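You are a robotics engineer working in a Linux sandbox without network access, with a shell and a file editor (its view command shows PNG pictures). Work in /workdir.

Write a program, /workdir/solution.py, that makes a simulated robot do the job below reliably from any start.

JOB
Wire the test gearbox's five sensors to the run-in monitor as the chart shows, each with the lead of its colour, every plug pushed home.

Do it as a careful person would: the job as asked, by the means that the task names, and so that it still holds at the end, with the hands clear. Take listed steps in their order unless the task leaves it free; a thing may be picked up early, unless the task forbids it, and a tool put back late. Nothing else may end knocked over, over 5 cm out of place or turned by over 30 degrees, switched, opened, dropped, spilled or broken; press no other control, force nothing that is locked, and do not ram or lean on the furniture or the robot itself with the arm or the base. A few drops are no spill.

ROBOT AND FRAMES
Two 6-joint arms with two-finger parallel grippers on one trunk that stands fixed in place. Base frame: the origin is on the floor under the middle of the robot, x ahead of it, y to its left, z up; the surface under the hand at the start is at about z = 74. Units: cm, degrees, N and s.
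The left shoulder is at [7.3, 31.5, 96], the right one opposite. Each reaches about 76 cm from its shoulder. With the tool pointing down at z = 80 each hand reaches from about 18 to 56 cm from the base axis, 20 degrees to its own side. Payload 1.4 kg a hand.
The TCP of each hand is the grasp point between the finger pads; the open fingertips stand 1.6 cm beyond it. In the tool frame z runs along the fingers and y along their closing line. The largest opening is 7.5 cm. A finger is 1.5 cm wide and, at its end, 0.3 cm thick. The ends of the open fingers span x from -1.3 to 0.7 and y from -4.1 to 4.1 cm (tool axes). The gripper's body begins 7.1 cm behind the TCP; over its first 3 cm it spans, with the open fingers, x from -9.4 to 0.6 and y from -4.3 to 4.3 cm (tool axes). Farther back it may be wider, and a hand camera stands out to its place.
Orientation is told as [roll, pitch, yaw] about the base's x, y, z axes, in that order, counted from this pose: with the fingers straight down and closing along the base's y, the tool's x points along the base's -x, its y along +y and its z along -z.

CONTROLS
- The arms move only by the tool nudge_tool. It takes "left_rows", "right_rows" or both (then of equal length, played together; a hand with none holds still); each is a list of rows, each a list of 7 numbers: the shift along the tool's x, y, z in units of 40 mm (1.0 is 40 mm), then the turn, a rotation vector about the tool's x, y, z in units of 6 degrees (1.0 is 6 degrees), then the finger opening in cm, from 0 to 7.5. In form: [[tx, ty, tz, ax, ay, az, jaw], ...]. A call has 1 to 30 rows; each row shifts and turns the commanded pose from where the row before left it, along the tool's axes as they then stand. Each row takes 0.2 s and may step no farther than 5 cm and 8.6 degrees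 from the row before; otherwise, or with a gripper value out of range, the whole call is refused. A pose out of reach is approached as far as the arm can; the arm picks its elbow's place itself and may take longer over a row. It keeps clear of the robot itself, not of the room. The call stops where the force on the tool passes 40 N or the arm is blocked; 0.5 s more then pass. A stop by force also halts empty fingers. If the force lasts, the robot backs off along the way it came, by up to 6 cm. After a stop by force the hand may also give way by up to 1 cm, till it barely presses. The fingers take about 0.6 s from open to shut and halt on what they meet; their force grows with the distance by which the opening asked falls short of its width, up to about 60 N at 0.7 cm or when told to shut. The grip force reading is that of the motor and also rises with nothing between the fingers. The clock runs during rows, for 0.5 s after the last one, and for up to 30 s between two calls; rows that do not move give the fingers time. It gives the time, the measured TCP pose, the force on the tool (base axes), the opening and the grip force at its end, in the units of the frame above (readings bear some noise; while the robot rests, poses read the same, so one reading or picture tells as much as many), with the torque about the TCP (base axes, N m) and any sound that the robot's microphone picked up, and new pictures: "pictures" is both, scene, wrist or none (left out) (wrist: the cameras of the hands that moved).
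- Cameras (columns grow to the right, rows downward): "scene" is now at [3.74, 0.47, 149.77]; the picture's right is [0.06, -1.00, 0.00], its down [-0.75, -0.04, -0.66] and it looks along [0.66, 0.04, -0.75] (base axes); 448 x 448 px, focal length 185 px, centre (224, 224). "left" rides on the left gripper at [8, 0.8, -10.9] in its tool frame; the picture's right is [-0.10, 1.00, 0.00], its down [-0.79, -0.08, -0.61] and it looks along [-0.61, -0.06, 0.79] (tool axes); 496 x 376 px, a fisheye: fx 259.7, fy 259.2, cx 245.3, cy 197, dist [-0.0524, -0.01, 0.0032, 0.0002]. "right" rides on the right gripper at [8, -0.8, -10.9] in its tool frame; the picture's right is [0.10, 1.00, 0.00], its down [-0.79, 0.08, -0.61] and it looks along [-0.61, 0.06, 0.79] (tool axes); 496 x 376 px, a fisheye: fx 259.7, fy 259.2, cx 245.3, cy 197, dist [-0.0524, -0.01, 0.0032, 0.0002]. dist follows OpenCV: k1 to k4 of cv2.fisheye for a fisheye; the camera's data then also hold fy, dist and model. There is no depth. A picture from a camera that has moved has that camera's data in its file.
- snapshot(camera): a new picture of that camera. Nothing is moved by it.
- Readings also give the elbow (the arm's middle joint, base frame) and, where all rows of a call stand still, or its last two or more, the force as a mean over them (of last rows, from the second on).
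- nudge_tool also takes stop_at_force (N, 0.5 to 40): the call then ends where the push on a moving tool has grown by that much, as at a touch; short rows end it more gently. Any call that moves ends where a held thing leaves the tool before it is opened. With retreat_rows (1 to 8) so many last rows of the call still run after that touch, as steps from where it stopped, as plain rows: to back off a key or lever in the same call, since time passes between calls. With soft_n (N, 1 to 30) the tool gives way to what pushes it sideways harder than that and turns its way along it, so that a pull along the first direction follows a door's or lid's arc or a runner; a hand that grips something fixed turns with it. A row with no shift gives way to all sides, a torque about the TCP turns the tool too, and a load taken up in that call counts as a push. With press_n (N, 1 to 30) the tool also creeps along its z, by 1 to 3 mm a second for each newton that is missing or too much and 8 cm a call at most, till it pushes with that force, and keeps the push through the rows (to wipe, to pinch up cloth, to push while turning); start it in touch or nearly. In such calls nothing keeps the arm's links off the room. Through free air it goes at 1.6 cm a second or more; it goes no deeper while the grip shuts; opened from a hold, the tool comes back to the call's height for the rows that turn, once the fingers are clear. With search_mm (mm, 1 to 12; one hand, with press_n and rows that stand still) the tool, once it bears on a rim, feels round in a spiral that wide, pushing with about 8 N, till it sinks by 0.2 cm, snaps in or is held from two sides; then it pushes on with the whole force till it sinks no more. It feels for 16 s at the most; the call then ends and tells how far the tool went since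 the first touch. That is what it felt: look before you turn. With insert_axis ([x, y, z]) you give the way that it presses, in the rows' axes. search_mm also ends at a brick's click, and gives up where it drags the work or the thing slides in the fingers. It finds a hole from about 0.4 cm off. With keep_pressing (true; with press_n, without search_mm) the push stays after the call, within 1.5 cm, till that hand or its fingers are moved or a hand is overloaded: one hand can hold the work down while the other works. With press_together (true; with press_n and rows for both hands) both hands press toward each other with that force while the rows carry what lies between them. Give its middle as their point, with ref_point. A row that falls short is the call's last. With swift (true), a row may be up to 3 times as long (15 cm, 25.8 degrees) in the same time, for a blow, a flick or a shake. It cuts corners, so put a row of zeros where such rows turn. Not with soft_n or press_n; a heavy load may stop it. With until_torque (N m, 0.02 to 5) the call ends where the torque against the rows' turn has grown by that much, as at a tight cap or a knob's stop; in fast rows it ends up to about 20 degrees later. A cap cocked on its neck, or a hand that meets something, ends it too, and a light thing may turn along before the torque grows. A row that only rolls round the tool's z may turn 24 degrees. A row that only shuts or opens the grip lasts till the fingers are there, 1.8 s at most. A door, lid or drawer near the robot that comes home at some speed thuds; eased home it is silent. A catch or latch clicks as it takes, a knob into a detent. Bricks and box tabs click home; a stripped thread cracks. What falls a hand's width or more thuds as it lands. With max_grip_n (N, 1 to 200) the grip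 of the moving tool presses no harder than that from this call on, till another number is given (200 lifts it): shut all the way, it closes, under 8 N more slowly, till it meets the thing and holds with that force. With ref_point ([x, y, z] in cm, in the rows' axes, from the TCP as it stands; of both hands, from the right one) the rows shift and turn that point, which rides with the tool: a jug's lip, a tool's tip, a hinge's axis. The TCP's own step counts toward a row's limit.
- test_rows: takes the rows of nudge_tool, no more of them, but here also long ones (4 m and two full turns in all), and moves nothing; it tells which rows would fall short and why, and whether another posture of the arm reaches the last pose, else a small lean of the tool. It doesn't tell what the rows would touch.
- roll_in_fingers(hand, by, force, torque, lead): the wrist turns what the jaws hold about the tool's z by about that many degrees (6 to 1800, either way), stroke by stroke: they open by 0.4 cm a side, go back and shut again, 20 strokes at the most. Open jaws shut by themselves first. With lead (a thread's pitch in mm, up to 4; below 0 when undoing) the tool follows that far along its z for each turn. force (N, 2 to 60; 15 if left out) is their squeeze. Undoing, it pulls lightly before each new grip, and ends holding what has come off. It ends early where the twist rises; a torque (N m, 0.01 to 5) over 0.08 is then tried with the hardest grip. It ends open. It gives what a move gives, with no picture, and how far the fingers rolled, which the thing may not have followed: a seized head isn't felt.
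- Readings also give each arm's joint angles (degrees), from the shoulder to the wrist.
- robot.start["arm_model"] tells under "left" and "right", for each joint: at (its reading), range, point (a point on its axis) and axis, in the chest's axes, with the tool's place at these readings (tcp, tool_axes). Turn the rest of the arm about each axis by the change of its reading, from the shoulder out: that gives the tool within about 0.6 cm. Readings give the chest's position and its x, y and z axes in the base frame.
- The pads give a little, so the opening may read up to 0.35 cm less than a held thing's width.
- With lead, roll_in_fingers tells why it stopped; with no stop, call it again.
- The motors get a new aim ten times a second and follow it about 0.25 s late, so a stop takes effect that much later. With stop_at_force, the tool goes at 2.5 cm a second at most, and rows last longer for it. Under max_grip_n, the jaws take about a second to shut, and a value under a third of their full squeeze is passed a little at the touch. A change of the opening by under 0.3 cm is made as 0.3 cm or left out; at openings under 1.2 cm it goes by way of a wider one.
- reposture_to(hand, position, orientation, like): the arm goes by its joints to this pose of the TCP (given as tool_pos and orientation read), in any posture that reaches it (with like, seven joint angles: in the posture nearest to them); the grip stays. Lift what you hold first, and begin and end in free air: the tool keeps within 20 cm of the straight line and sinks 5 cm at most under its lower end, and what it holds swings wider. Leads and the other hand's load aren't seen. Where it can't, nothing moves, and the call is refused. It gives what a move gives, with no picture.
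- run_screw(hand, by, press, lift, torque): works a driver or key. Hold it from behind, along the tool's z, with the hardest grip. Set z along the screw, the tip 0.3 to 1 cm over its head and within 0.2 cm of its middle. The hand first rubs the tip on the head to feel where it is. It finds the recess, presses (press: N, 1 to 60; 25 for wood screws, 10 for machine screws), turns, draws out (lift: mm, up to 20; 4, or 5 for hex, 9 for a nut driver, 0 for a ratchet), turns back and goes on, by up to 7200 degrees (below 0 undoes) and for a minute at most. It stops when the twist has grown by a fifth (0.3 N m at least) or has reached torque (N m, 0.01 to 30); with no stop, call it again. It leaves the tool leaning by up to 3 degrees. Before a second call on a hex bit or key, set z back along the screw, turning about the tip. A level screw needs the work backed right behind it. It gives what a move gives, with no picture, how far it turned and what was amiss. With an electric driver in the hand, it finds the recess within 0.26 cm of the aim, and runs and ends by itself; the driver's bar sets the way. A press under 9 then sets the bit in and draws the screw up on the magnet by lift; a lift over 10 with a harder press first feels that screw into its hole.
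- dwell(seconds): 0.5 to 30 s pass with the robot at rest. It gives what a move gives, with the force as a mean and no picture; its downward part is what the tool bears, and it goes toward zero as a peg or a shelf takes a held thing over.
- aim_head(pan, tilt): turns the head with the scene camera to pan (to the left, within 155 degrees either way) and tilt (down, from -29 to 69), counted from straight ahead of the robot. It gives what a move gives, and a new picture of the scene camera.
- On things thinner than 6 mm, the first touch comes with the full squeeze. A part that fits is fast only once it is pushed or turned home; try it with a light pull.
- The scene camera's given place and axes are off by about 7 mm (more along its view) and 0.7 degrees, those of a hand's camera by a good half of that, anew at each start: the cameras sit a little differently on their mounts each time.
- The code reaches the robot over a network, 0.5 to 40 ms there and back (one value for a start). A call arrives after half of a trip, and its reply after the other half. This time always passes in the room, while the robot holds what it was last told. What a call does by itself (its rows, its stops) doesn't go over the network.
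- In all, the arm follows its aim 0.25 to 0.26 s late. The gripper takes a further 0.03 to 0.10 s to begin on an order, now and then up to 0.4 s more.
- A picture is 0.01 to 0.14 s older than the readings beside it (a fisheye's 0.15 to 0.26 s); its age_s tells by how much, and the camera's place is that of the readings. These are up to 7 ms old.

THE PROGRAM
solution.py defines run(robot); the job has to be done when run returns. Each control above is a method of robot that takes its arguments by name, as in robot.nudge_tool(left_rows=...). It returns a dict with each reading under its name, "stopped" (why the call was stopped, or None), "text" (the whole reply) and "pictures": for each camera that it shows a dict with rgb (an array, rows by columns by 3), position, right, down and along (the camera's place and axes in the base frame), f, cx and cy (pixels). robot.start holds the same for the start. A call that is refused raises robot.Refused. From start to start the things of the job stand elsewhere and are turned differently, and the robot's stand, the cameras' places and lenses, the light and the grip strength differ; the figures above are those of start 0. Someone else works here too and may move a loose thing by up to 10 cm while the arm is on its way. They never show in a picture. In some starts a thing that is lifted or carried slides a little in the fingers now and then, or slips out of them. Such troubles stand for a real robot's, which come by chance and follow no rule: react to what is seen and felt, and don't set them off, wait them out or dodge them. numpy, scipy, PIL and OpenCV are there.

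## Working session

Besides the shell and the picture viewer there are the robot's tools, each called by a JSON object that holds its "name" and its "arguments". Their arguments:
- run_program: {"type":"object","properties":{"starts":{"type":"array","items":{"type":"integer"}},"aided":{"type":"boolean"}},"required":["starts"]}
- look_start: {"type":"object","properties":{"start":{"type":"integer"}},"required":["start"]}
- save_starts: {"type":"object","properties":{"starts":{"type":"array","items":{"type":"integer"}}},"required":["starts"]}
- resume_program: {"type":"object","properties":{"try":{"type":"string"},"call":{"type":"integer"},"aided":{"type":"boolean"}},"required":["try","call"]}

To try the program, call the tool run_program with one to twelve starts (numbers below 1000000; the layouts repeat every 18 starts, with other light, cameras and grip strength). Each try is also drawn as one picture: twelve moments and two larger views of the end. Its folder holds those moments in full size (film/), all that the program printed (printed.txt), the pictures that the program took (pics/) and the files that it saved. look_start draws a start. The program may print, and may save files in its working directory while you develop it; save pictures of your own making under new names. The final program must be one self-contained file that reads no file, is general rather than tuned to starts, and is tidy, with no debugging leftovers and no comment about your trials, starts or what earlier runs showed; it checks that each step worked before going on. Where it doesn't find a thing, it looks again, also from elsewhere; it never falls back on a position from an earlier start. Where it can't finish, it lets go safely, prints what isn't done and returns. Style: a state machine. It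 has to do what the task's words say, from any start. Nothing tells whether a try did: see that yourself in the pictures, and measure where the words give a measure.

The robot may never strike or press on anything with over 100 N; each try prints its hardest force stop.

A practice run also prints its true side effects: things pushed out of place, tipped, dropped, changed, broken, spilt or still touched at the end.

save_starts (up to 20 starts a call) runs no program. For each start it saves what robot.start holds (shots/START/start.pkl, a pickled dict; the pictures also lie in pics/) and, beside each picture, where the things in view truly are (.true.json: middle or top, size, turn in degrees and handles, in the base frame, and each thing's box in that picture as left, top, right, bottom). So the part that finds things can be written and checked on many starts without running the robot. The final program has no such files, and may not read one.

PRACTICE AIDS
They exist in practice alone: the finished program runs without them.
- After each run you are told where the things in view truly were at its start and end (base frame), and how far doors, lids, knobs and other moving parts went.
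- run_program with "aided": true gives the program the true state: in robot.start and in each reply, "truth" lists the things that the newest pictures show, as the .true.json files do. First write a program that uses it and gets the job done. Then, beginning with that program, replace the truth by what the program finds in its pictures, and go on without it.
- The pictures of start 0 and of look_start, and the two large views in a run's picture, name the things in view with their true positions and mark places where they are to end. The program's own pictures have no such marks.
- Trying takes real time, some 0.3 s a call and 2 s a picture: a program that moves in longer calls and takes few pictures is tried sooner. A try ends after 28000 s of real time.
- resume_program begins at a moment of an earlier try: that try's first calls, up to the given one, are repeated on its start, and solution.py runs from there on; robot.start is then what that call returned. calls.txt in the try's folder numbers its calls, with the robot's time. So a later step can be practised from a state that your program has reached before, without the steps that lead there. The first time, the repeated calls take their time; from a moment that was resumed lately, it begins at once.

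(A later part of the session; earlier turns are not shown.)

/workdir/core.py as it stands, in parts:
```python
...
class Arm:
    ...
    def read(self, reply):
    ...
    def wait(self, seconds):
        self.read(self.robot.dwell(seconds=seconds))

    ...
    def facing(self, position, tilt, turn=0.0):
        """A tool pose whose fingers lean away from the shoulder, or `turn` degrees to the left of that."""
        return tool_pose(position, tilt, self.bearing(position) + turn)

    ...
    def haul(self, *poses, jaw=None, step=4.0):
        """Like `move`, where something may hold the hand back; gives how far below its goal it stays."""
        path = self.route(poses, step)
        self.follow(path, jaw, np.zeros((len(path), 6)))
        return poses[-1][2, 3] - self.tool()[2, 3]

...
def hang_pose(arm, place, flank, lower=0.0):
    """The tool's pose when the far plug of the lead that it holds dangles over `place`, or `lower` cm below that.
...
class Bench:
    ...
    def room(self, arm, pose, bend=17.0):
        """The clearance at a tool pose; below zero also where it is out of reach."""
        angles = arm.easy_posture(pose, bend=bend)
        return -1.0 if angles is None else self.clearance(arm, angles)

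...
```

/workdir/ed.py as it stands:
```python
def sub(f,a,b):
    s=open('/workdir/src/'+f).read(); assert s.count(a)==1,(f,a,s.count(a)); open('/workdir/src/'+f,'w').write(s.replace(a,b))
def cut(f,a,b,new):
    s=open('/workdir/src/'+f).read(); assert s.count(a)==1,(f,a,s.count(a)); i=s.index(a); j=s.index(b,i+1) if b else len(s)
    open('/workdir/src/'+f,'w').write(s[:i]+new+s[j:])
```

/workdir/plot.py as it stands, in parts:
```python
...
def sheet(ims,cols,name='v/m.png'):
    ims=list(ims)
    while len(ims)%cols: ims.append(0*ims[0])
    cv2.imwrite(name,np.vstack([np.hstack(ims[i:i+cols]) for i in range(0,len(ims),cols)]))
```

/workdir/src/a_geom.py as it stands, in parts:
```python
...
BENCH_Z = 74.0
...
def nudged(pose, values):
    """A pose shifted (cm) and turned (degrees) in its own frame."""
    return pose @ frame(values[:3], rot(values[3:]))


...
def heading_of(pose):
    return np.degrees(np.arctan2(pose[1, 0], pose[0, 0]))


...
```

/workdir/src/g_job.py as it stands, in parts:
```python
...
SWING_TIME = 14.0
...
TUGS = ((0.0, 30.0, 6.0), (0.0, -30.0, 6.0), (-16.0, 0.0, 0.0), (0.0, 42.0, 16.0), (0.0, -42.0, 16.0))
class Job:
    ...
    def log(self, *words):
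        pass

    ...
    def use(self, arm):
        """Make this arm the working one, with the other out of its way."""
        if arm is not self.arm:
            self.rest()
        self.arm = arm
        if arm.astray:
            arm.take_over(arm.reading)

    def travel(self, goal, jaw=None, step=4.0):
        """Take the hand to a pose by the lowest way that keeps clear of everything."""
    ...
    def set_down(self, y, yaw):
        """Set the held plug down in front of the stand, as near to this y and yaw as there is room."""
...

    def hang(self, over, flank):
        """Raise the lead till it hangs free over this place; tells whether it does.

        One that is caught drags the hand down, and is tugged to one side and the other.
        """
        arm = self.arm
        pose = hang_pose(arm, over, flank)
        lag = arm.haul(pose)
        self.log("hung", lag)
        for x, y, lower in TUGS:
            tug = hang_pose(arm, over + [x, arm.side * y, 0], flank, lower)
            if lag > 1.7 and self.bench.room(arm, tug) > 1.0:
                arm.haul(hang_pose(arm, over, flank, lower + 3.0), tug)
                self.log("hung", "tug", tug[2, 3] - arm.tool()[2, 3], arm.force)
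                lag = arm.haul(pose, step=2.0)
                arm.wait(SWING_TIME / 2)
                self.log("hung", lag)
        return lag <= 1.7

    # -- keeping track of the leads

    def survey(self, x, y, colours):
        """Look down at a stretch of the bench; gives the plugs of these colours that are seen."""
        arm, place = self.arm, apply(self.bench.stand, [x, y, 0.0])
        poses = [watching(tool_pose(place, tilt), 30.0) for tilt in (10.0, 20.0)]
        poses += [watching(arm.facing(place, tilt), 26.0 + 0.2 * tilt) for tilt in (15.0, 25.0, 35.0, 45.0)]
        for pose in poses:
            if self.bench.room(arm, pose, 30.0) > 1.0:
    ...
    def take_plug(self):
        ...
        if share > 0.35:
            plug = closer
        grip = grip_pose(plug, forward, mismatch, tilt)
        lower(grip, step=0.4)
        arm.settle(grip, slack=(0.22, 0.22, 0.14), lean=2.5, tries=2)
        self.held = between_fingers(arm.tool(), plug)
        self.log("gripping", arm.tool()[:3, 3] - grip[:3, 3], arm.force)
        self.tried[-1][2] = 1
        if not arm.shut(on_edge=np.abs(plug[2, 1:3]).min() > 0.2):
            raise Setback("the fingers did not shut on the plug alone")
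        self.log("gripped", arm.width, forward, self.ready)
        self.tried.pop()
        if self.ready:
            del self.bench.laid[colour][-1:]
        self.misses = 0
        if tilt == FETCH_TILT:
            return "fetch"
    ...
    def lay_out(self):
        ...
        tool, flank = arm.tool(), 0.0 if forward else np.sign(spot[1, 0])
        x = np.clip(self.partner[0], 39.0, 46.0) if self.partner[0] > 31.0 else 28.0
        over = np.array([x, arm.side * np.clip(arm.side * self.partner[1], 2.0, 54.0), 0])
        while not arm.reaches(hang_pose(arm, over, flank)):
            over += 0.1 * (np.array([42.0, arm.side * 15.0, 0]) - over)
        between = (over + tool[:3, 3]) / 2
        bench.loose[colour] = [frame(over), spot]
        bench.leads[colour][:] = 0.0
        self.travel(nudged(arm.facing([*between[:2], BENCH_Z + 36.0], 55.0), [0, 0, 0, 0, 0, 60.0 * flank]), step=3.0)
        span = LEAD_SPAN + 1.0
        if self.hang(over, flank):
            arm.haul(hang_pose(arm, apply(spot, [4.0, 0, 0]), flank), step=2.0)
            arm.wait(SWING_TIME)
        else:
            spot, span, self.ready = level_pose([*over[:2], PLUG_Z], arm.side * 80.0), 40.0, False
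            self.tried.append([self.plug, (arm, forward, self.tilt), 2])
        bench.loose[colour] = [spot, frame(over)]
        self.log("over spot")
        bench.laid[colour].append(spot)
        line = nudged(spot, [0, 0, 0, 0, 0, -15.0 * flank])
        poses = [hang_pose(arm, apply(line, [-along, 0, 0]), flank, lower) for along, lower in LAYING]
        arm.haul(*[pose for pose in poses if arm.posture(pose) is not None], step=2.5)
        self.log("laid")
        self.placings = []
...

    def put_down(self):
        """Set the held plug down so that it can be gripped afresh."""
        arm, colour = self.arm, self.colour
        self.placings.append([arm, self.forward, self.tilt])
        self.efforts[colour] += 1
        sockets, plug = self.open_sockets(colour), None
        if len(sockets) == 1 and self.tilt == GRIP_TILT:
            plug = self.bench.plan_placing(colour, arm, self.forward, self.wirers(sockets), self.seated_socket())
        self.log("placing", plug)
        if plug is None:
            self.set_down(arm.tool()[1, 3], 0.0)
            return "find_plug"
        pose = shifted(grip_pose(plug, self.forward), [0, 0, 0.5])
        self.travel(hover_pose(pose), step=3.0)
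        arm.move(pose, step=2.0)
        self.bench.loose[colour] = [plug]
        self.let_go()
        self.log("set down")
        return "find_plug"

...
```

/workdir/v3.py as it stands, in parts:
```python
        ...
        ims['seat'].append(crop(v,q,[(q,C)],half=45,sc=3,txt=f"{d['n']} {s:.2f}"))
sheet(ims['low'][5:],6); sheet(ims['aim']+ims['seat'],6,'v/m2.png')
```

View /workdir/v/m.png

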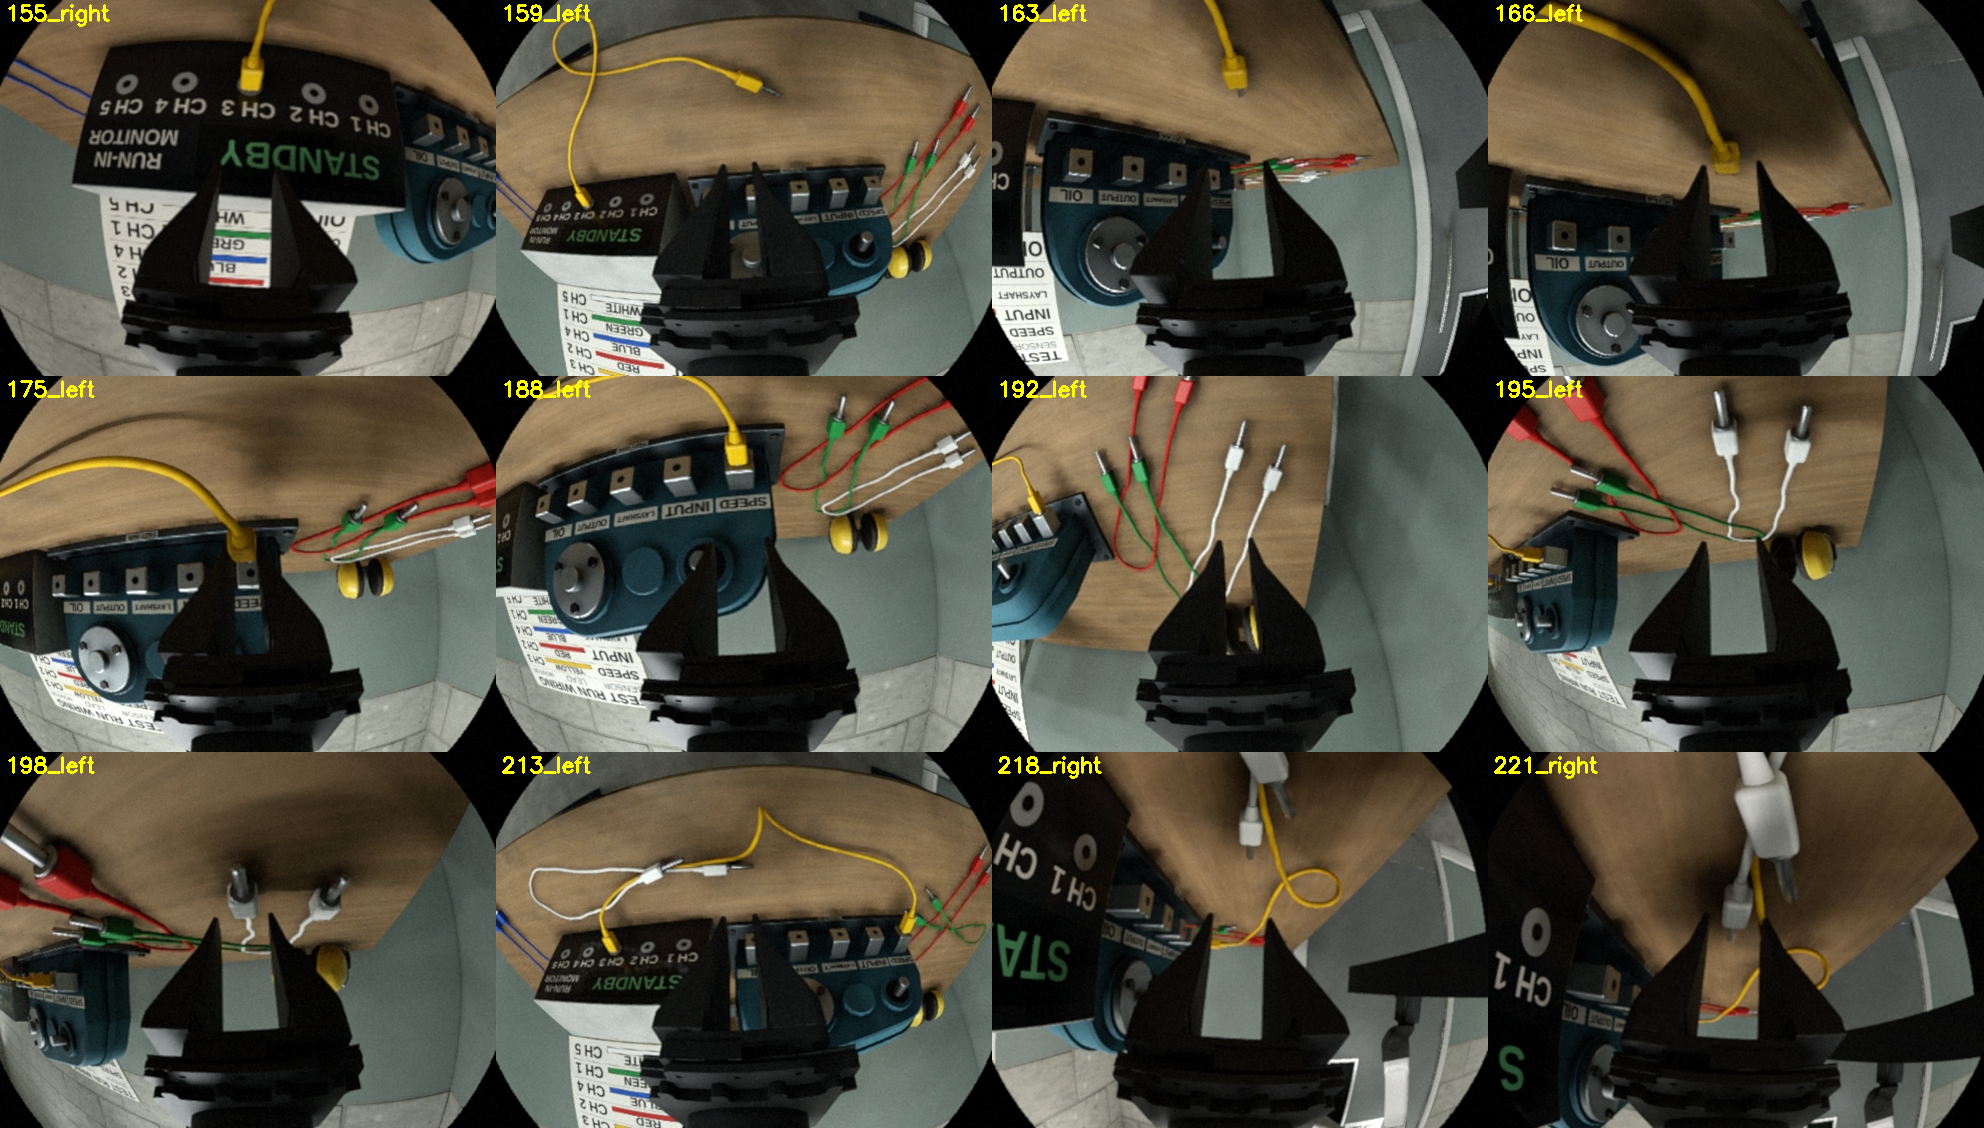

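```bash
cd /workdir; python - <<'E'
import cv2,plot
im=cv2.imread('runs/047_start111/pics/213_left.png')[60:240,0:300]
a=cv2.resize(im,None,fx=5,fy=5,interpolation=cv2.INTER_CUBIC)
cv2.imwrite('v/m.png',a)
ims=[]
for n in ['237_right','240_right','243_right','247_right','250_right','253_right','256_right','259_right']:
    im=cv2.imread(f'runs/047_start111/pics/{n}.png'); cv2.putText(im,n,(5,20),0,.7,(0,255,255),2); ims.append(im)
plot.sheet(ims,4,'v/m2.png')
E
ls runs/047_start111/film
```

```text
00_0s.png
01_30s.png
02_69s.png
03_125s.png
04_190s.png
05_276s.png
06_439s.png
07_610s.png
08_804s.png
09_939s.png
10_1113s.png
11_1294s.png
```

View /workdir/v/m.png

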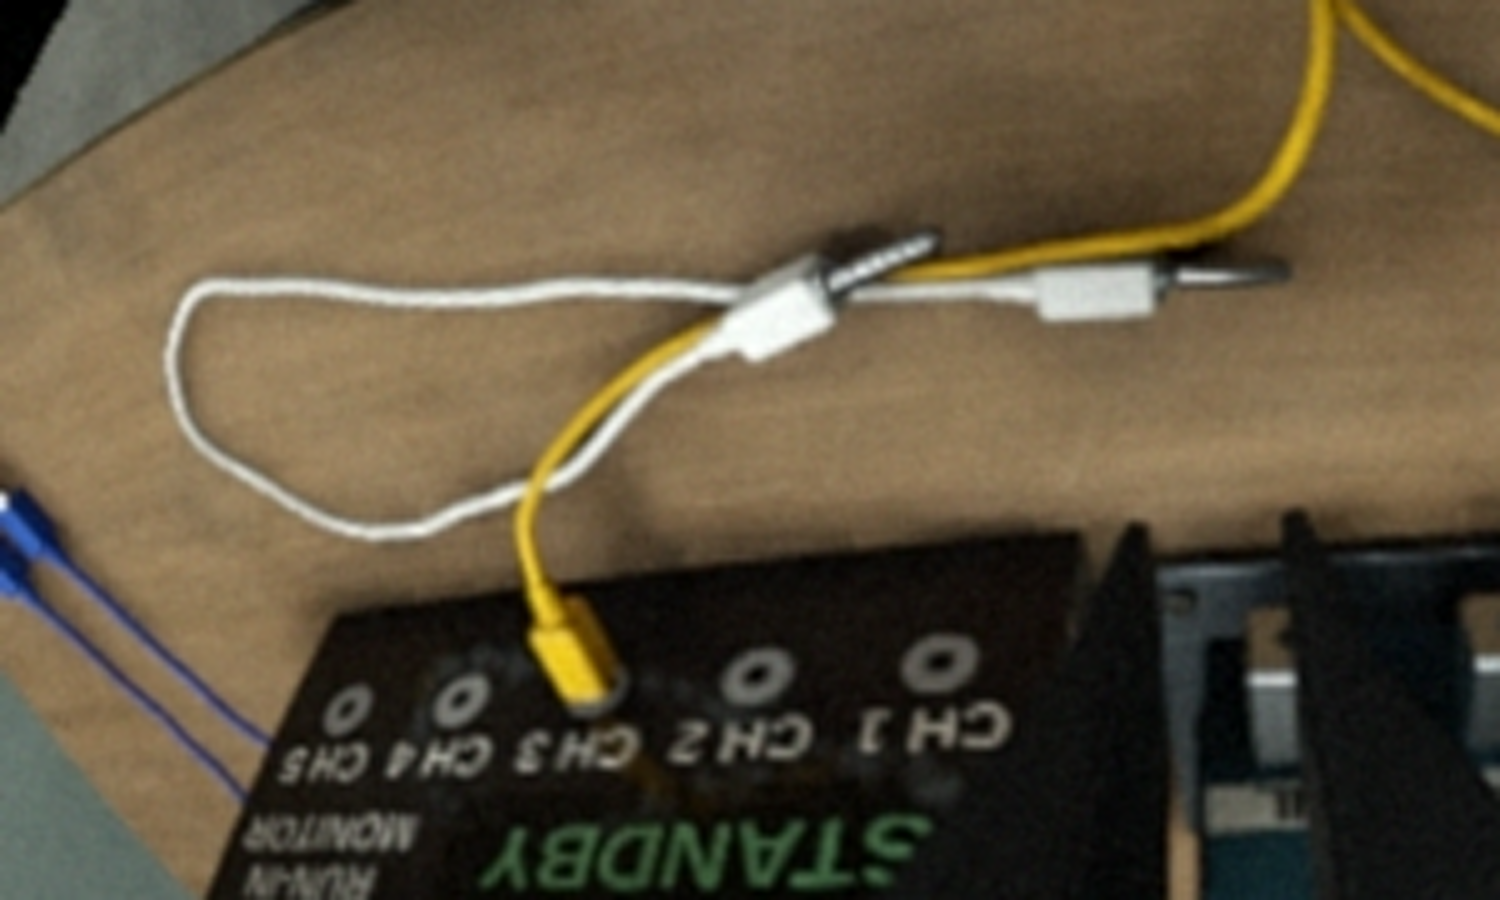

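View /workdir/v/m2.png

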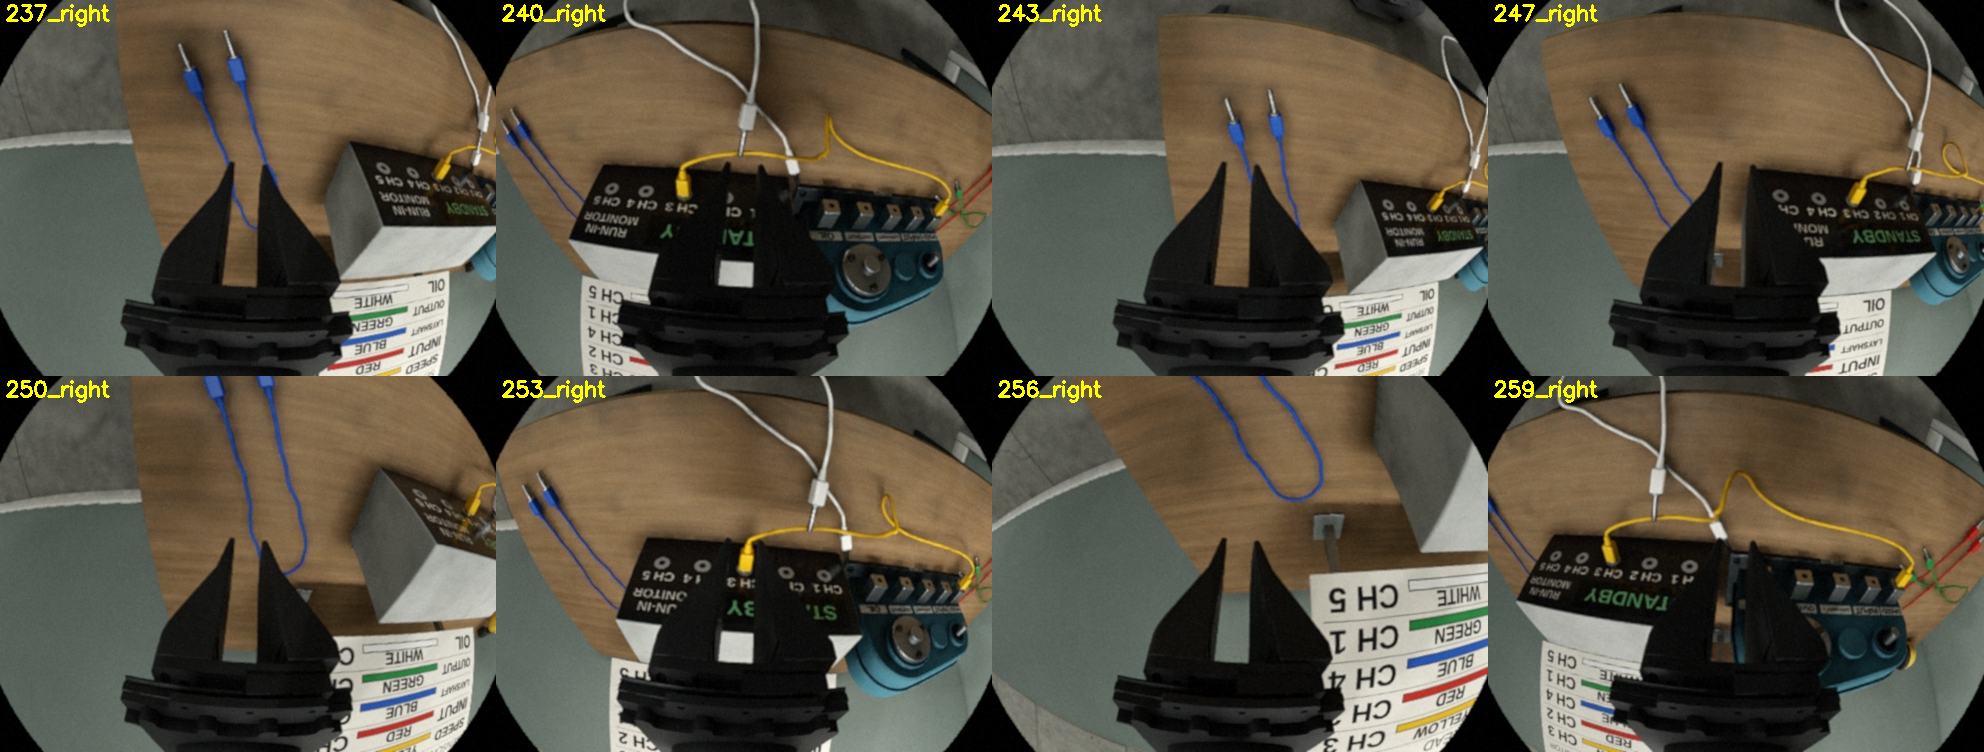

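```bash
cd /workdir; python - <<'E'
import cv2
im=cv2.imread('runs/047_start111/film/06_439s.png'); print(im.shape)
a=cv2.resize(im,None,fx=1400/im.shape[1],fy=1400/im.shape[1],interpolation=cv2.INTER_CUBIC)
cv2.imwrite('v/m.png',a)
E
cat exp/drive.py
```

```text
(400, 640, 3)
from core import *
import core
from dev import *
def fmt(o):
    if isinstance(o,np.ndarray) and o.shape==(4,4): return f'<{o[0,3]:.1f},{o[1,3]:.1f},{o[2,3]:.2f},{heading_of(o):.0f}>'
    if isinstance(o,dict): return '{'+' '.join(f'{k}:{fmt(v)}' for k,v in o.items() if not(isinstance(v,list) and not v))+'}'
    if isinstance(o,(list,tuple)): return '['+','.join(fmt(v) for v in o)+']'
    if isinstance(o,(float,np.floating)): return f'{o:.2f}'
    return str(o)
FILM=os.path.exists('/workdir/FILM')
LOG=[None,None,None]
def log(self,*w):
    r=self.robot; s=f'{r.n} '+' '.join(fmt(x) for x in w)
    if FILM and w[0] in('laid','set down','hung'): r.snapshot(camera='scene')
    if r.truth and self.colour and w[0] in ('laid','set down','seat','held','low','hung'):
        s+='  T '+' '.join(f"{t['centre']}/{t['yaw']-90:.0f}/{t.get('tilt')}" for t in plugs(r,self.colour))
    print(s,file=LOG[0],flush=True)
Job.log=log
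look=Arm.look
def spy(self):
    v=look(self); j=LOG[2]
    try: stand=j.bench.stand
    except Exception: stand=None
    pickle.dump(dict(n=self.robot.n,hand=self.hand,pose=v.pose,tool=self.tool(),stand=stand,state=j.state,colour=j.colour,filled=dict(j.bench.filled),held=getattr(j,'held',None),socket=j.socket,caller=sys._getframe(1).f_code.co_name),LOG[1]); LOG[1].flush()
    return v
Arm.look=spy
def drive(robot,ck=None,until=None,limit=1500,setup=None):
    import builtins,traceback
    cv2.setNumThreads(1)
    LOG[0]=open('dev.txt','w'); LOG[1]=open('views.pkl','wb')
    def both(*a,**k):
        builtins.print(r.n,*[str(x)[:110] for x in a],**k); builtins.print(r.n,'!!',*a,file=LOG[0],flush=True)
    core.print=both
    if ck: r=Tap(robot,int(os.path.basename(ck)[:4])); job=load('/workdir/runs/'+ck,r)
    else: r=Tap(robot); job=Job(r)
    LOG[2]=job
    if setup: setup(job)
    t0=time.time()
    while job.state and not (until and until(job)) and r.n<limit and not os.path.exists('/workdir/STOP'):
        for a in job.arms: a.reply={k:v for k,v in a.reply.items() if k not in('pictures','truth')}
        save(r,job,job.state)
        try: job.step()
        except Exception:
            both(traceback.format_exc()[-100:]); builtins.print(traceback.format_exc(),file=LOG[0],flush=True); break
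    both('END',job.state,len(job.bench.filled),job.efforts,r.n,'calls',int(time.time()-t0),'s',int(time.process_time()),'cpu')
```

View /workdir/v/m.png

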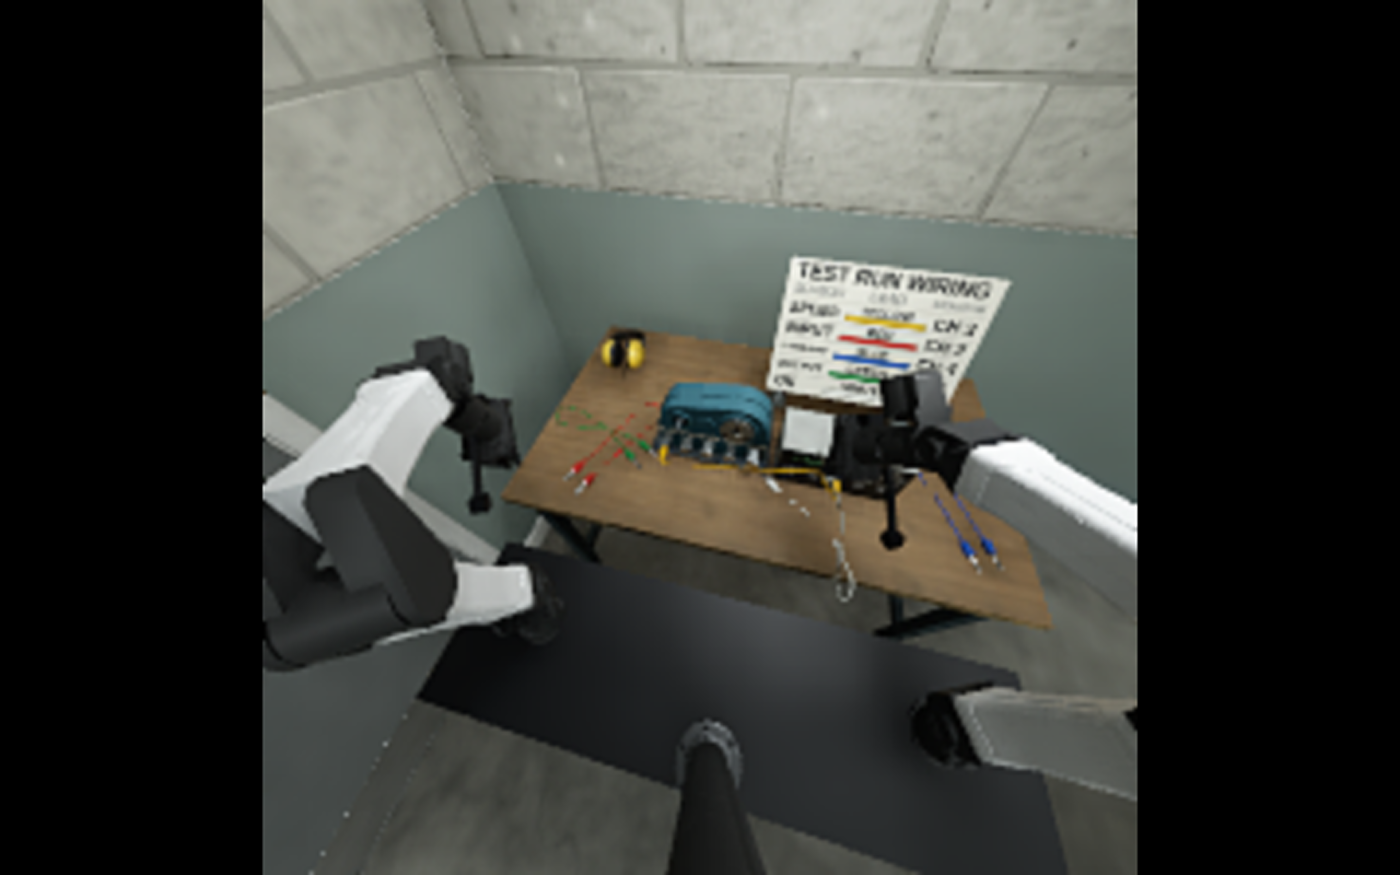

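```bash
cd /workdir; grep -h "!!" runs/04[3-6]_*/dev.txt | sed -E 's/^[0-9]+ !! [a-z]+, //; s/[0-9]+/N/g' | cut -c1-90 | sort | uniq -c | sort -rn | head -30
python - <<'E'
import glob,re
for f in sorted(glob.glob('runs/04[0-6]_*/dev.txt')):
    L=open(f).read().split('\n'); roll=None
    for i,l in enumerate(L):
        w=l.split()
        if len(w)>4 and w[1]=='above': roll=float(w[4])
        if len(w)>2 and w[1]=='gripped' and float(w[2])>1.62:
            nxt=[x for x in L[i+1:i+14] if '!!' in x][:1]
            held=[x.split('] ')[1].split()[:2] for x in L[i+1:i+14] if ' held ' in x][:1]
            print(f[5:-8],w[0],'w',w[2],'roll',roll,w[3:5],held,[x[:70] for x in nxt])
E
```

```text
     25 N !! END None N {'yellow': N, 'red': N, 'blue': N, 'green': N, 'white': N, None: N} N call
     24 push: stopped in row N (left hand): the force on the tool passed its limit at N N (the rea
     16 take_plug: the fingers shut to N.N cm, so not on the plug alone
     16 N !! All five leads are wired as the chart shows.
      6 take_plug: the plug does not lie as it was seen
      3 lay_out: the plug slipped out
      3 lay_out: a pose is out of reach
      3 aim: the pin does not find its hole
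      3 N !! Not done: the yellow lead is not home in SPEED
      3 N !! END lay_out N {'yellow': N, 'red': N, 'blue': N, 'green': N, 'white': N, None: N} N c
      2 take_plug: no clear way for the hand
      2 aim: the plug sits askew in the fingers
      2 N !! Not done: the blue lead is not home in LAYSHAFT; the blue lead is not home in CH N
      2 N !! END take_plug N {'yellow': N, 'red': N, 'blue': N, 'green': N, 'white': N, None: N} N
      2 N !! END find_plug N {'yellow': N, 'red': N, 'blue': N, 'green': N, 'white': N, None: N} N
      2 N !! END enter N {'yellow': N, 'red': N, 'blue': N, 'green': N, 'white': N, None: N} N cal
      1 unplug: the fingers did not get the plug
      1 take_plug: the plug cannot be gripped as it lies
      1 take_plug: the hand did not get where it was sent
      1 recover: the hand did not get where it was sent
      1 push_again: stopped in row N (right hand): the held thing left the tool; the commanded pos
      1 push: stopped in row N (right hand): the force on the tool passed its limit at N N (the re
      1 lay_out: stopped in row N (left hand): the arm was blocked; the commanded pose is now the 
      1 check_seat: the plug is not in its socket
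      1 aim: the plug slipped out
      1 N !! Not done: the yellow lead is not home in SPEED; the yellow lead is not home in CH N
      1 N !! Not done: the white lead is not home in CH N
      1 N !! Not done: the green lead is not home in OUTPUT; the green lead is not home in CH N
      1 N !! END push_again N {'yellow': N, 'red': N, 'blue': N, 'green': N, 'white': N, None: N} 
      1 N !! END check_seat N {'yellow': N, 'red': N, 'blue': N, 'green': N, 'white': N, None: N} 
040_start1 273 w 1.96 roll 52.06 ['False', 'False'] [] ['289 !! green, aim: the plug slipped out']
040_start1 288 w 1.96 roll 46.45 ['True', 'True'] [] ['289 !! green, aim: the plug slipped out']
040_start1 304 w 1.96 roll 50.59 ['False', 'False'] [['1.96', '0.73']] []
040_start1 319 w 1.96 roll 45.99 ['True', 'True'] [['1.96', '0.73']] []
040_start10 280 w 1.97 roll 39.93 ['True', 'True'] [['1.97', '0.88']] []
040_start14 210 w 1.96 roll 32.78 ['True', 'True'] [['1.96', '0.71']] []
040_start15 87 w 1.96 roll 40.44 ['False', 'False'] [] []
040_start15 409 w 1.89 roll 33.88 ['True', 'True'] [['1.89', '0.87']] []
040_start16 123 w 1.84 roll 61.78 ['False', 'False'] [] []
040_start16 139 w 1.87 roll 56.14 ['False', 'False'] [['1.40', '0.70']] []
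040_start16 545 w 1.94 roll 36.23 ['True', 'True'] [['1.94', '0.83']] []
040_start17 88 w 1.98 roll 48.5 ['False', 'False'] [] []
040_start2 114 w 1.80 roll 30.06 ['False', 'False'] [] []
040_start2 389 w 1.87 roll -23.89 ['True', 'True'] [] ['390 !! red, aim: the plug slipped out']
040_start5 118 w 1.94 roll 52.33 ['False', 'False'] [['1.38', '0.83']] []
040_start5 186 w 1.89 roll 40.92 ['False', 'False'] [] []
040_start5 350 w 1.97 roll 42.46 ['False', 'False'] [] []
040_start6 105 w 1.97 roll 42.13 ['True', 'True'] [['1.97', '0.80']] []
043_start18 354 w 1.93 roll 52.77 ['False', 'False'] [] []
043_start19 197 w 1.89 roll 37.07 ['False', 'False'] [['1.89', '0.82']] []
043_start19 213 w 1.92 roll 39.17 ['True', 'True'] [['1.89', '0.82']] []
043_start19 269 w 2.11 roll -17.33 ['False', 'False'] [] ['294 !! yellow, take_plug: the fingers shut to 0.0 cm, so not on the pl']
043_start20 186 w 1.85 roll 35.97 ['True', 'True'] [['1.84', '0.59']] []
043_start21 219 w 1.94 roll 50.47 ['False', 'False'] [] ['234 !! white, unplug: the fingers did not get the plug']
043_start21 281 w 1.96 roll 50.06 ['False', 'False'] [] []
043_start21 297 w 1.95 roll 51.24 ['False', 'False'] [['1.39', '0.72']] []
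043_start21 366 w 1.99 roll 48.12 ['False', 'False'] [['1.40', '0.76']] []
043_start21 434 w 1.97 roll 49.22 ['False', 'False'] [['1.41', '0.93']] []
043_start21 532 w 1.96 roll 47.14 ['False', 'False'] [['1.41', '0.84']] []
043_start22 305 w 1.94 roll 55.65 ['False', 'False'] [['1.37', '0.78']] []
043_start24 117 w 1.87 roll 32.88 ['False', 'False'] [] []
043_start24 133 w 1.96 roll 39.34 ['False', 'False'] [['1.41', '0.79']] []
043_start25 571 w 1.92 roll 30.53 ['False', 'False'] [['1.37', '0.90']] []
043_start26 123 w 1.98 roll 42.11 ['True', 'False'] [['1.98', '0.86']] []
043_start26 137 w 1.98 roll 47.43 ['True', 'True'] [['1.98', '0.86']] []
043_start28 148 w 1.89 roll 57.7 ['False', 'False'] [] []
043_start28 243 w 1.96 roll 41.01 ['False', 'False'] [] []
043_start28 262 w 1.95 roll 52.09 ['False', 'False'] [] []
043_start28 341 w 1.98 roll 48.07 ['False', 'False'] [] []
043_start28 746 w 1.95 roll 41.02 ['True', 'True'] [['1.95', '0.80']] []
043_start29 369 w 1.91 roll 55.62 ['False', 'False'] [] []
043_start29 384 w 1.91 roll 55.0 ['False', 'False'] [['1.40', '0.85']] []
044_start19 92 w 1.92 roll 49.36 ['False', 'False'] [] []
```

```bash
cd /workdir; cat > /tmp/p.py <<'E'
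from ed import *
sub('g_job.py',"np.abs(plug[2, 1:3]).min() > 0.2)","np.abs(plug[2, 1:3]).min() > 0.42)")
sub('g_job.py','''    def hang(self, over, flank):
''','''    def hoist(self, *poses, step=4.0):
        """Haul the held lead through these poses; tells whether it followed without holding the hand down."""
        try:
            lag = self.arm.haul(*poses, step=step)
        except Setback:
            if not self.arm.holding:
                raise
            self.use(self.arm)
            lag = np.inf
        self.log("hung", lag)
        return lag <= 1.7

    def hang(self, over, flank):
''')
cut('g_job.py','''        lag = arm.haul(pose)
''','''    # -- keeping track''','''        free = self.hoist(pose)
        for x, y, lower in TUGS:
            tug = hang_pose(arm, over + [x, arm.side * y, 0], flank, lower)
            if not free and self.bench.room(arm, tug) > 1.0:
                self.hoist(hang_pose(arm, over, flank, lower + 3.0), tug)
                free = self.hoist(pose, step=2.0)
                arm.wait(SWING_TIME / 2)
        return free

''')
sub('g_job.py','''        self.travel(nudged(arm.facing([*between[:2], BENCH_Z + 36.0], 55.0), [0, 0, 0, 0, 0, 60.0 * flank]), step=3.0)
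''','''        try:
            self.travel(nudged(arm.facing([*between[:2], BENCH_Z + 36.0], 55.0), [0, 0, 0, 0, 0, 60.0 * flank]), step=3.0)
        except Setback:
            if not arm.holding:
                raise
            self.plug = tool @ self.held
            return "put_back"
''')
sub('g_job.py','''    def put_down(self):
''','''    def put_back(self):
        """Something holds the hand down, such as a wired lead between the fingers: set the plug down as it lay."""
        self.efforts[self.colour] += 1
        self.ready = False
        self.tried.append([self.plug, (self.arm, self.forward, self.tilt), 1])
        self.use(self.arm)
        self.set_down(self.plug[1, 3], heading_of(self.plug) + 180.0 * (not self.forward))
        return "find_plug"

    def put_down(self):
''')
E
cat ed.py; PYTHONPATH=. python /tmp/p.py; ./build.sh; sed -n 112,150p src/g_job.py; cat /tmp/wrapper.py
```

```text
def sub(f,a,b):
    s=open('/workdir/src/'+f).read(); assert s.count(a)==1,(f,a,s.count(a)); open('/workdir/src/'+f,'w').write(s.replace(a,b))
def cut(f,a,b,new):
    s=open('/workdir/src/'+f).read(); assert s.count(a)==1,(f,a,s.count(a)); i=s.index(a); j=s.index(b,i+1) if b else len(s)
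    open('/workdir/src/'+f,'w').write(s[:i]+new+s[j:])
            if all(self.bench.room(arm, each, 30.0) > 0.5 for each in (pose, hover_pose(pose))):
                self.travel(pose, step=3.0)
                self.let_go(4.0)
                self.bench.loose[self.colour][1:] = [pose]
                self.log("set down")
                return
        raise Setback("no place to set the plug down")

    def hoist(self, *poses, step=4.0):
        """Haul the held lead through these poses; tells whether it followed without holding the hand down."""
        try:
            lag = self.arm.haul(*poses, step=step)
        except Setback:
            if not self.arm.holding:
                raise
            self.use(self.arm)
            lag = np.inf
        self.log("hung", lag)
        return lag <= 1.7

    def hang(self, over, flank):
        """Raise the lead till it hangs free over this place; tells whether it does.

        One that is caught drags the hand down, and is tugged to one side and the other.
        """
        arm = self.arm
        pose = hang_pose(arm, over, flank)
        free = self.hoist(pose)
        for x, y, lower in TUGS:
            tug = hang_pose(arm, over + [x, arm.side * y, 0], flank, lower)
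            if not free and self.bench.room(arm, tug) > 1.0:
                self.hoist(hang_pose(arm, over, flank, lower + 3.0), tug)
                free = self.hoist(pose, step=2.0)
                arm.wait(SWING_TIME / 2)
        return free

    # -- keeping track of the leads

    def survey(self, x, y, colours):
import sys; sys.path[:0]=['/workdir','/workdir/exp']
from drive import drive
def run(robot): drive(robot,limit=1200)
```

```bash
cd /workdir; cp /tmp/wrapper.py solution.py; ls FILM STOP 2>/dev/null; python -c "import core"
```

```text
(no output)
```

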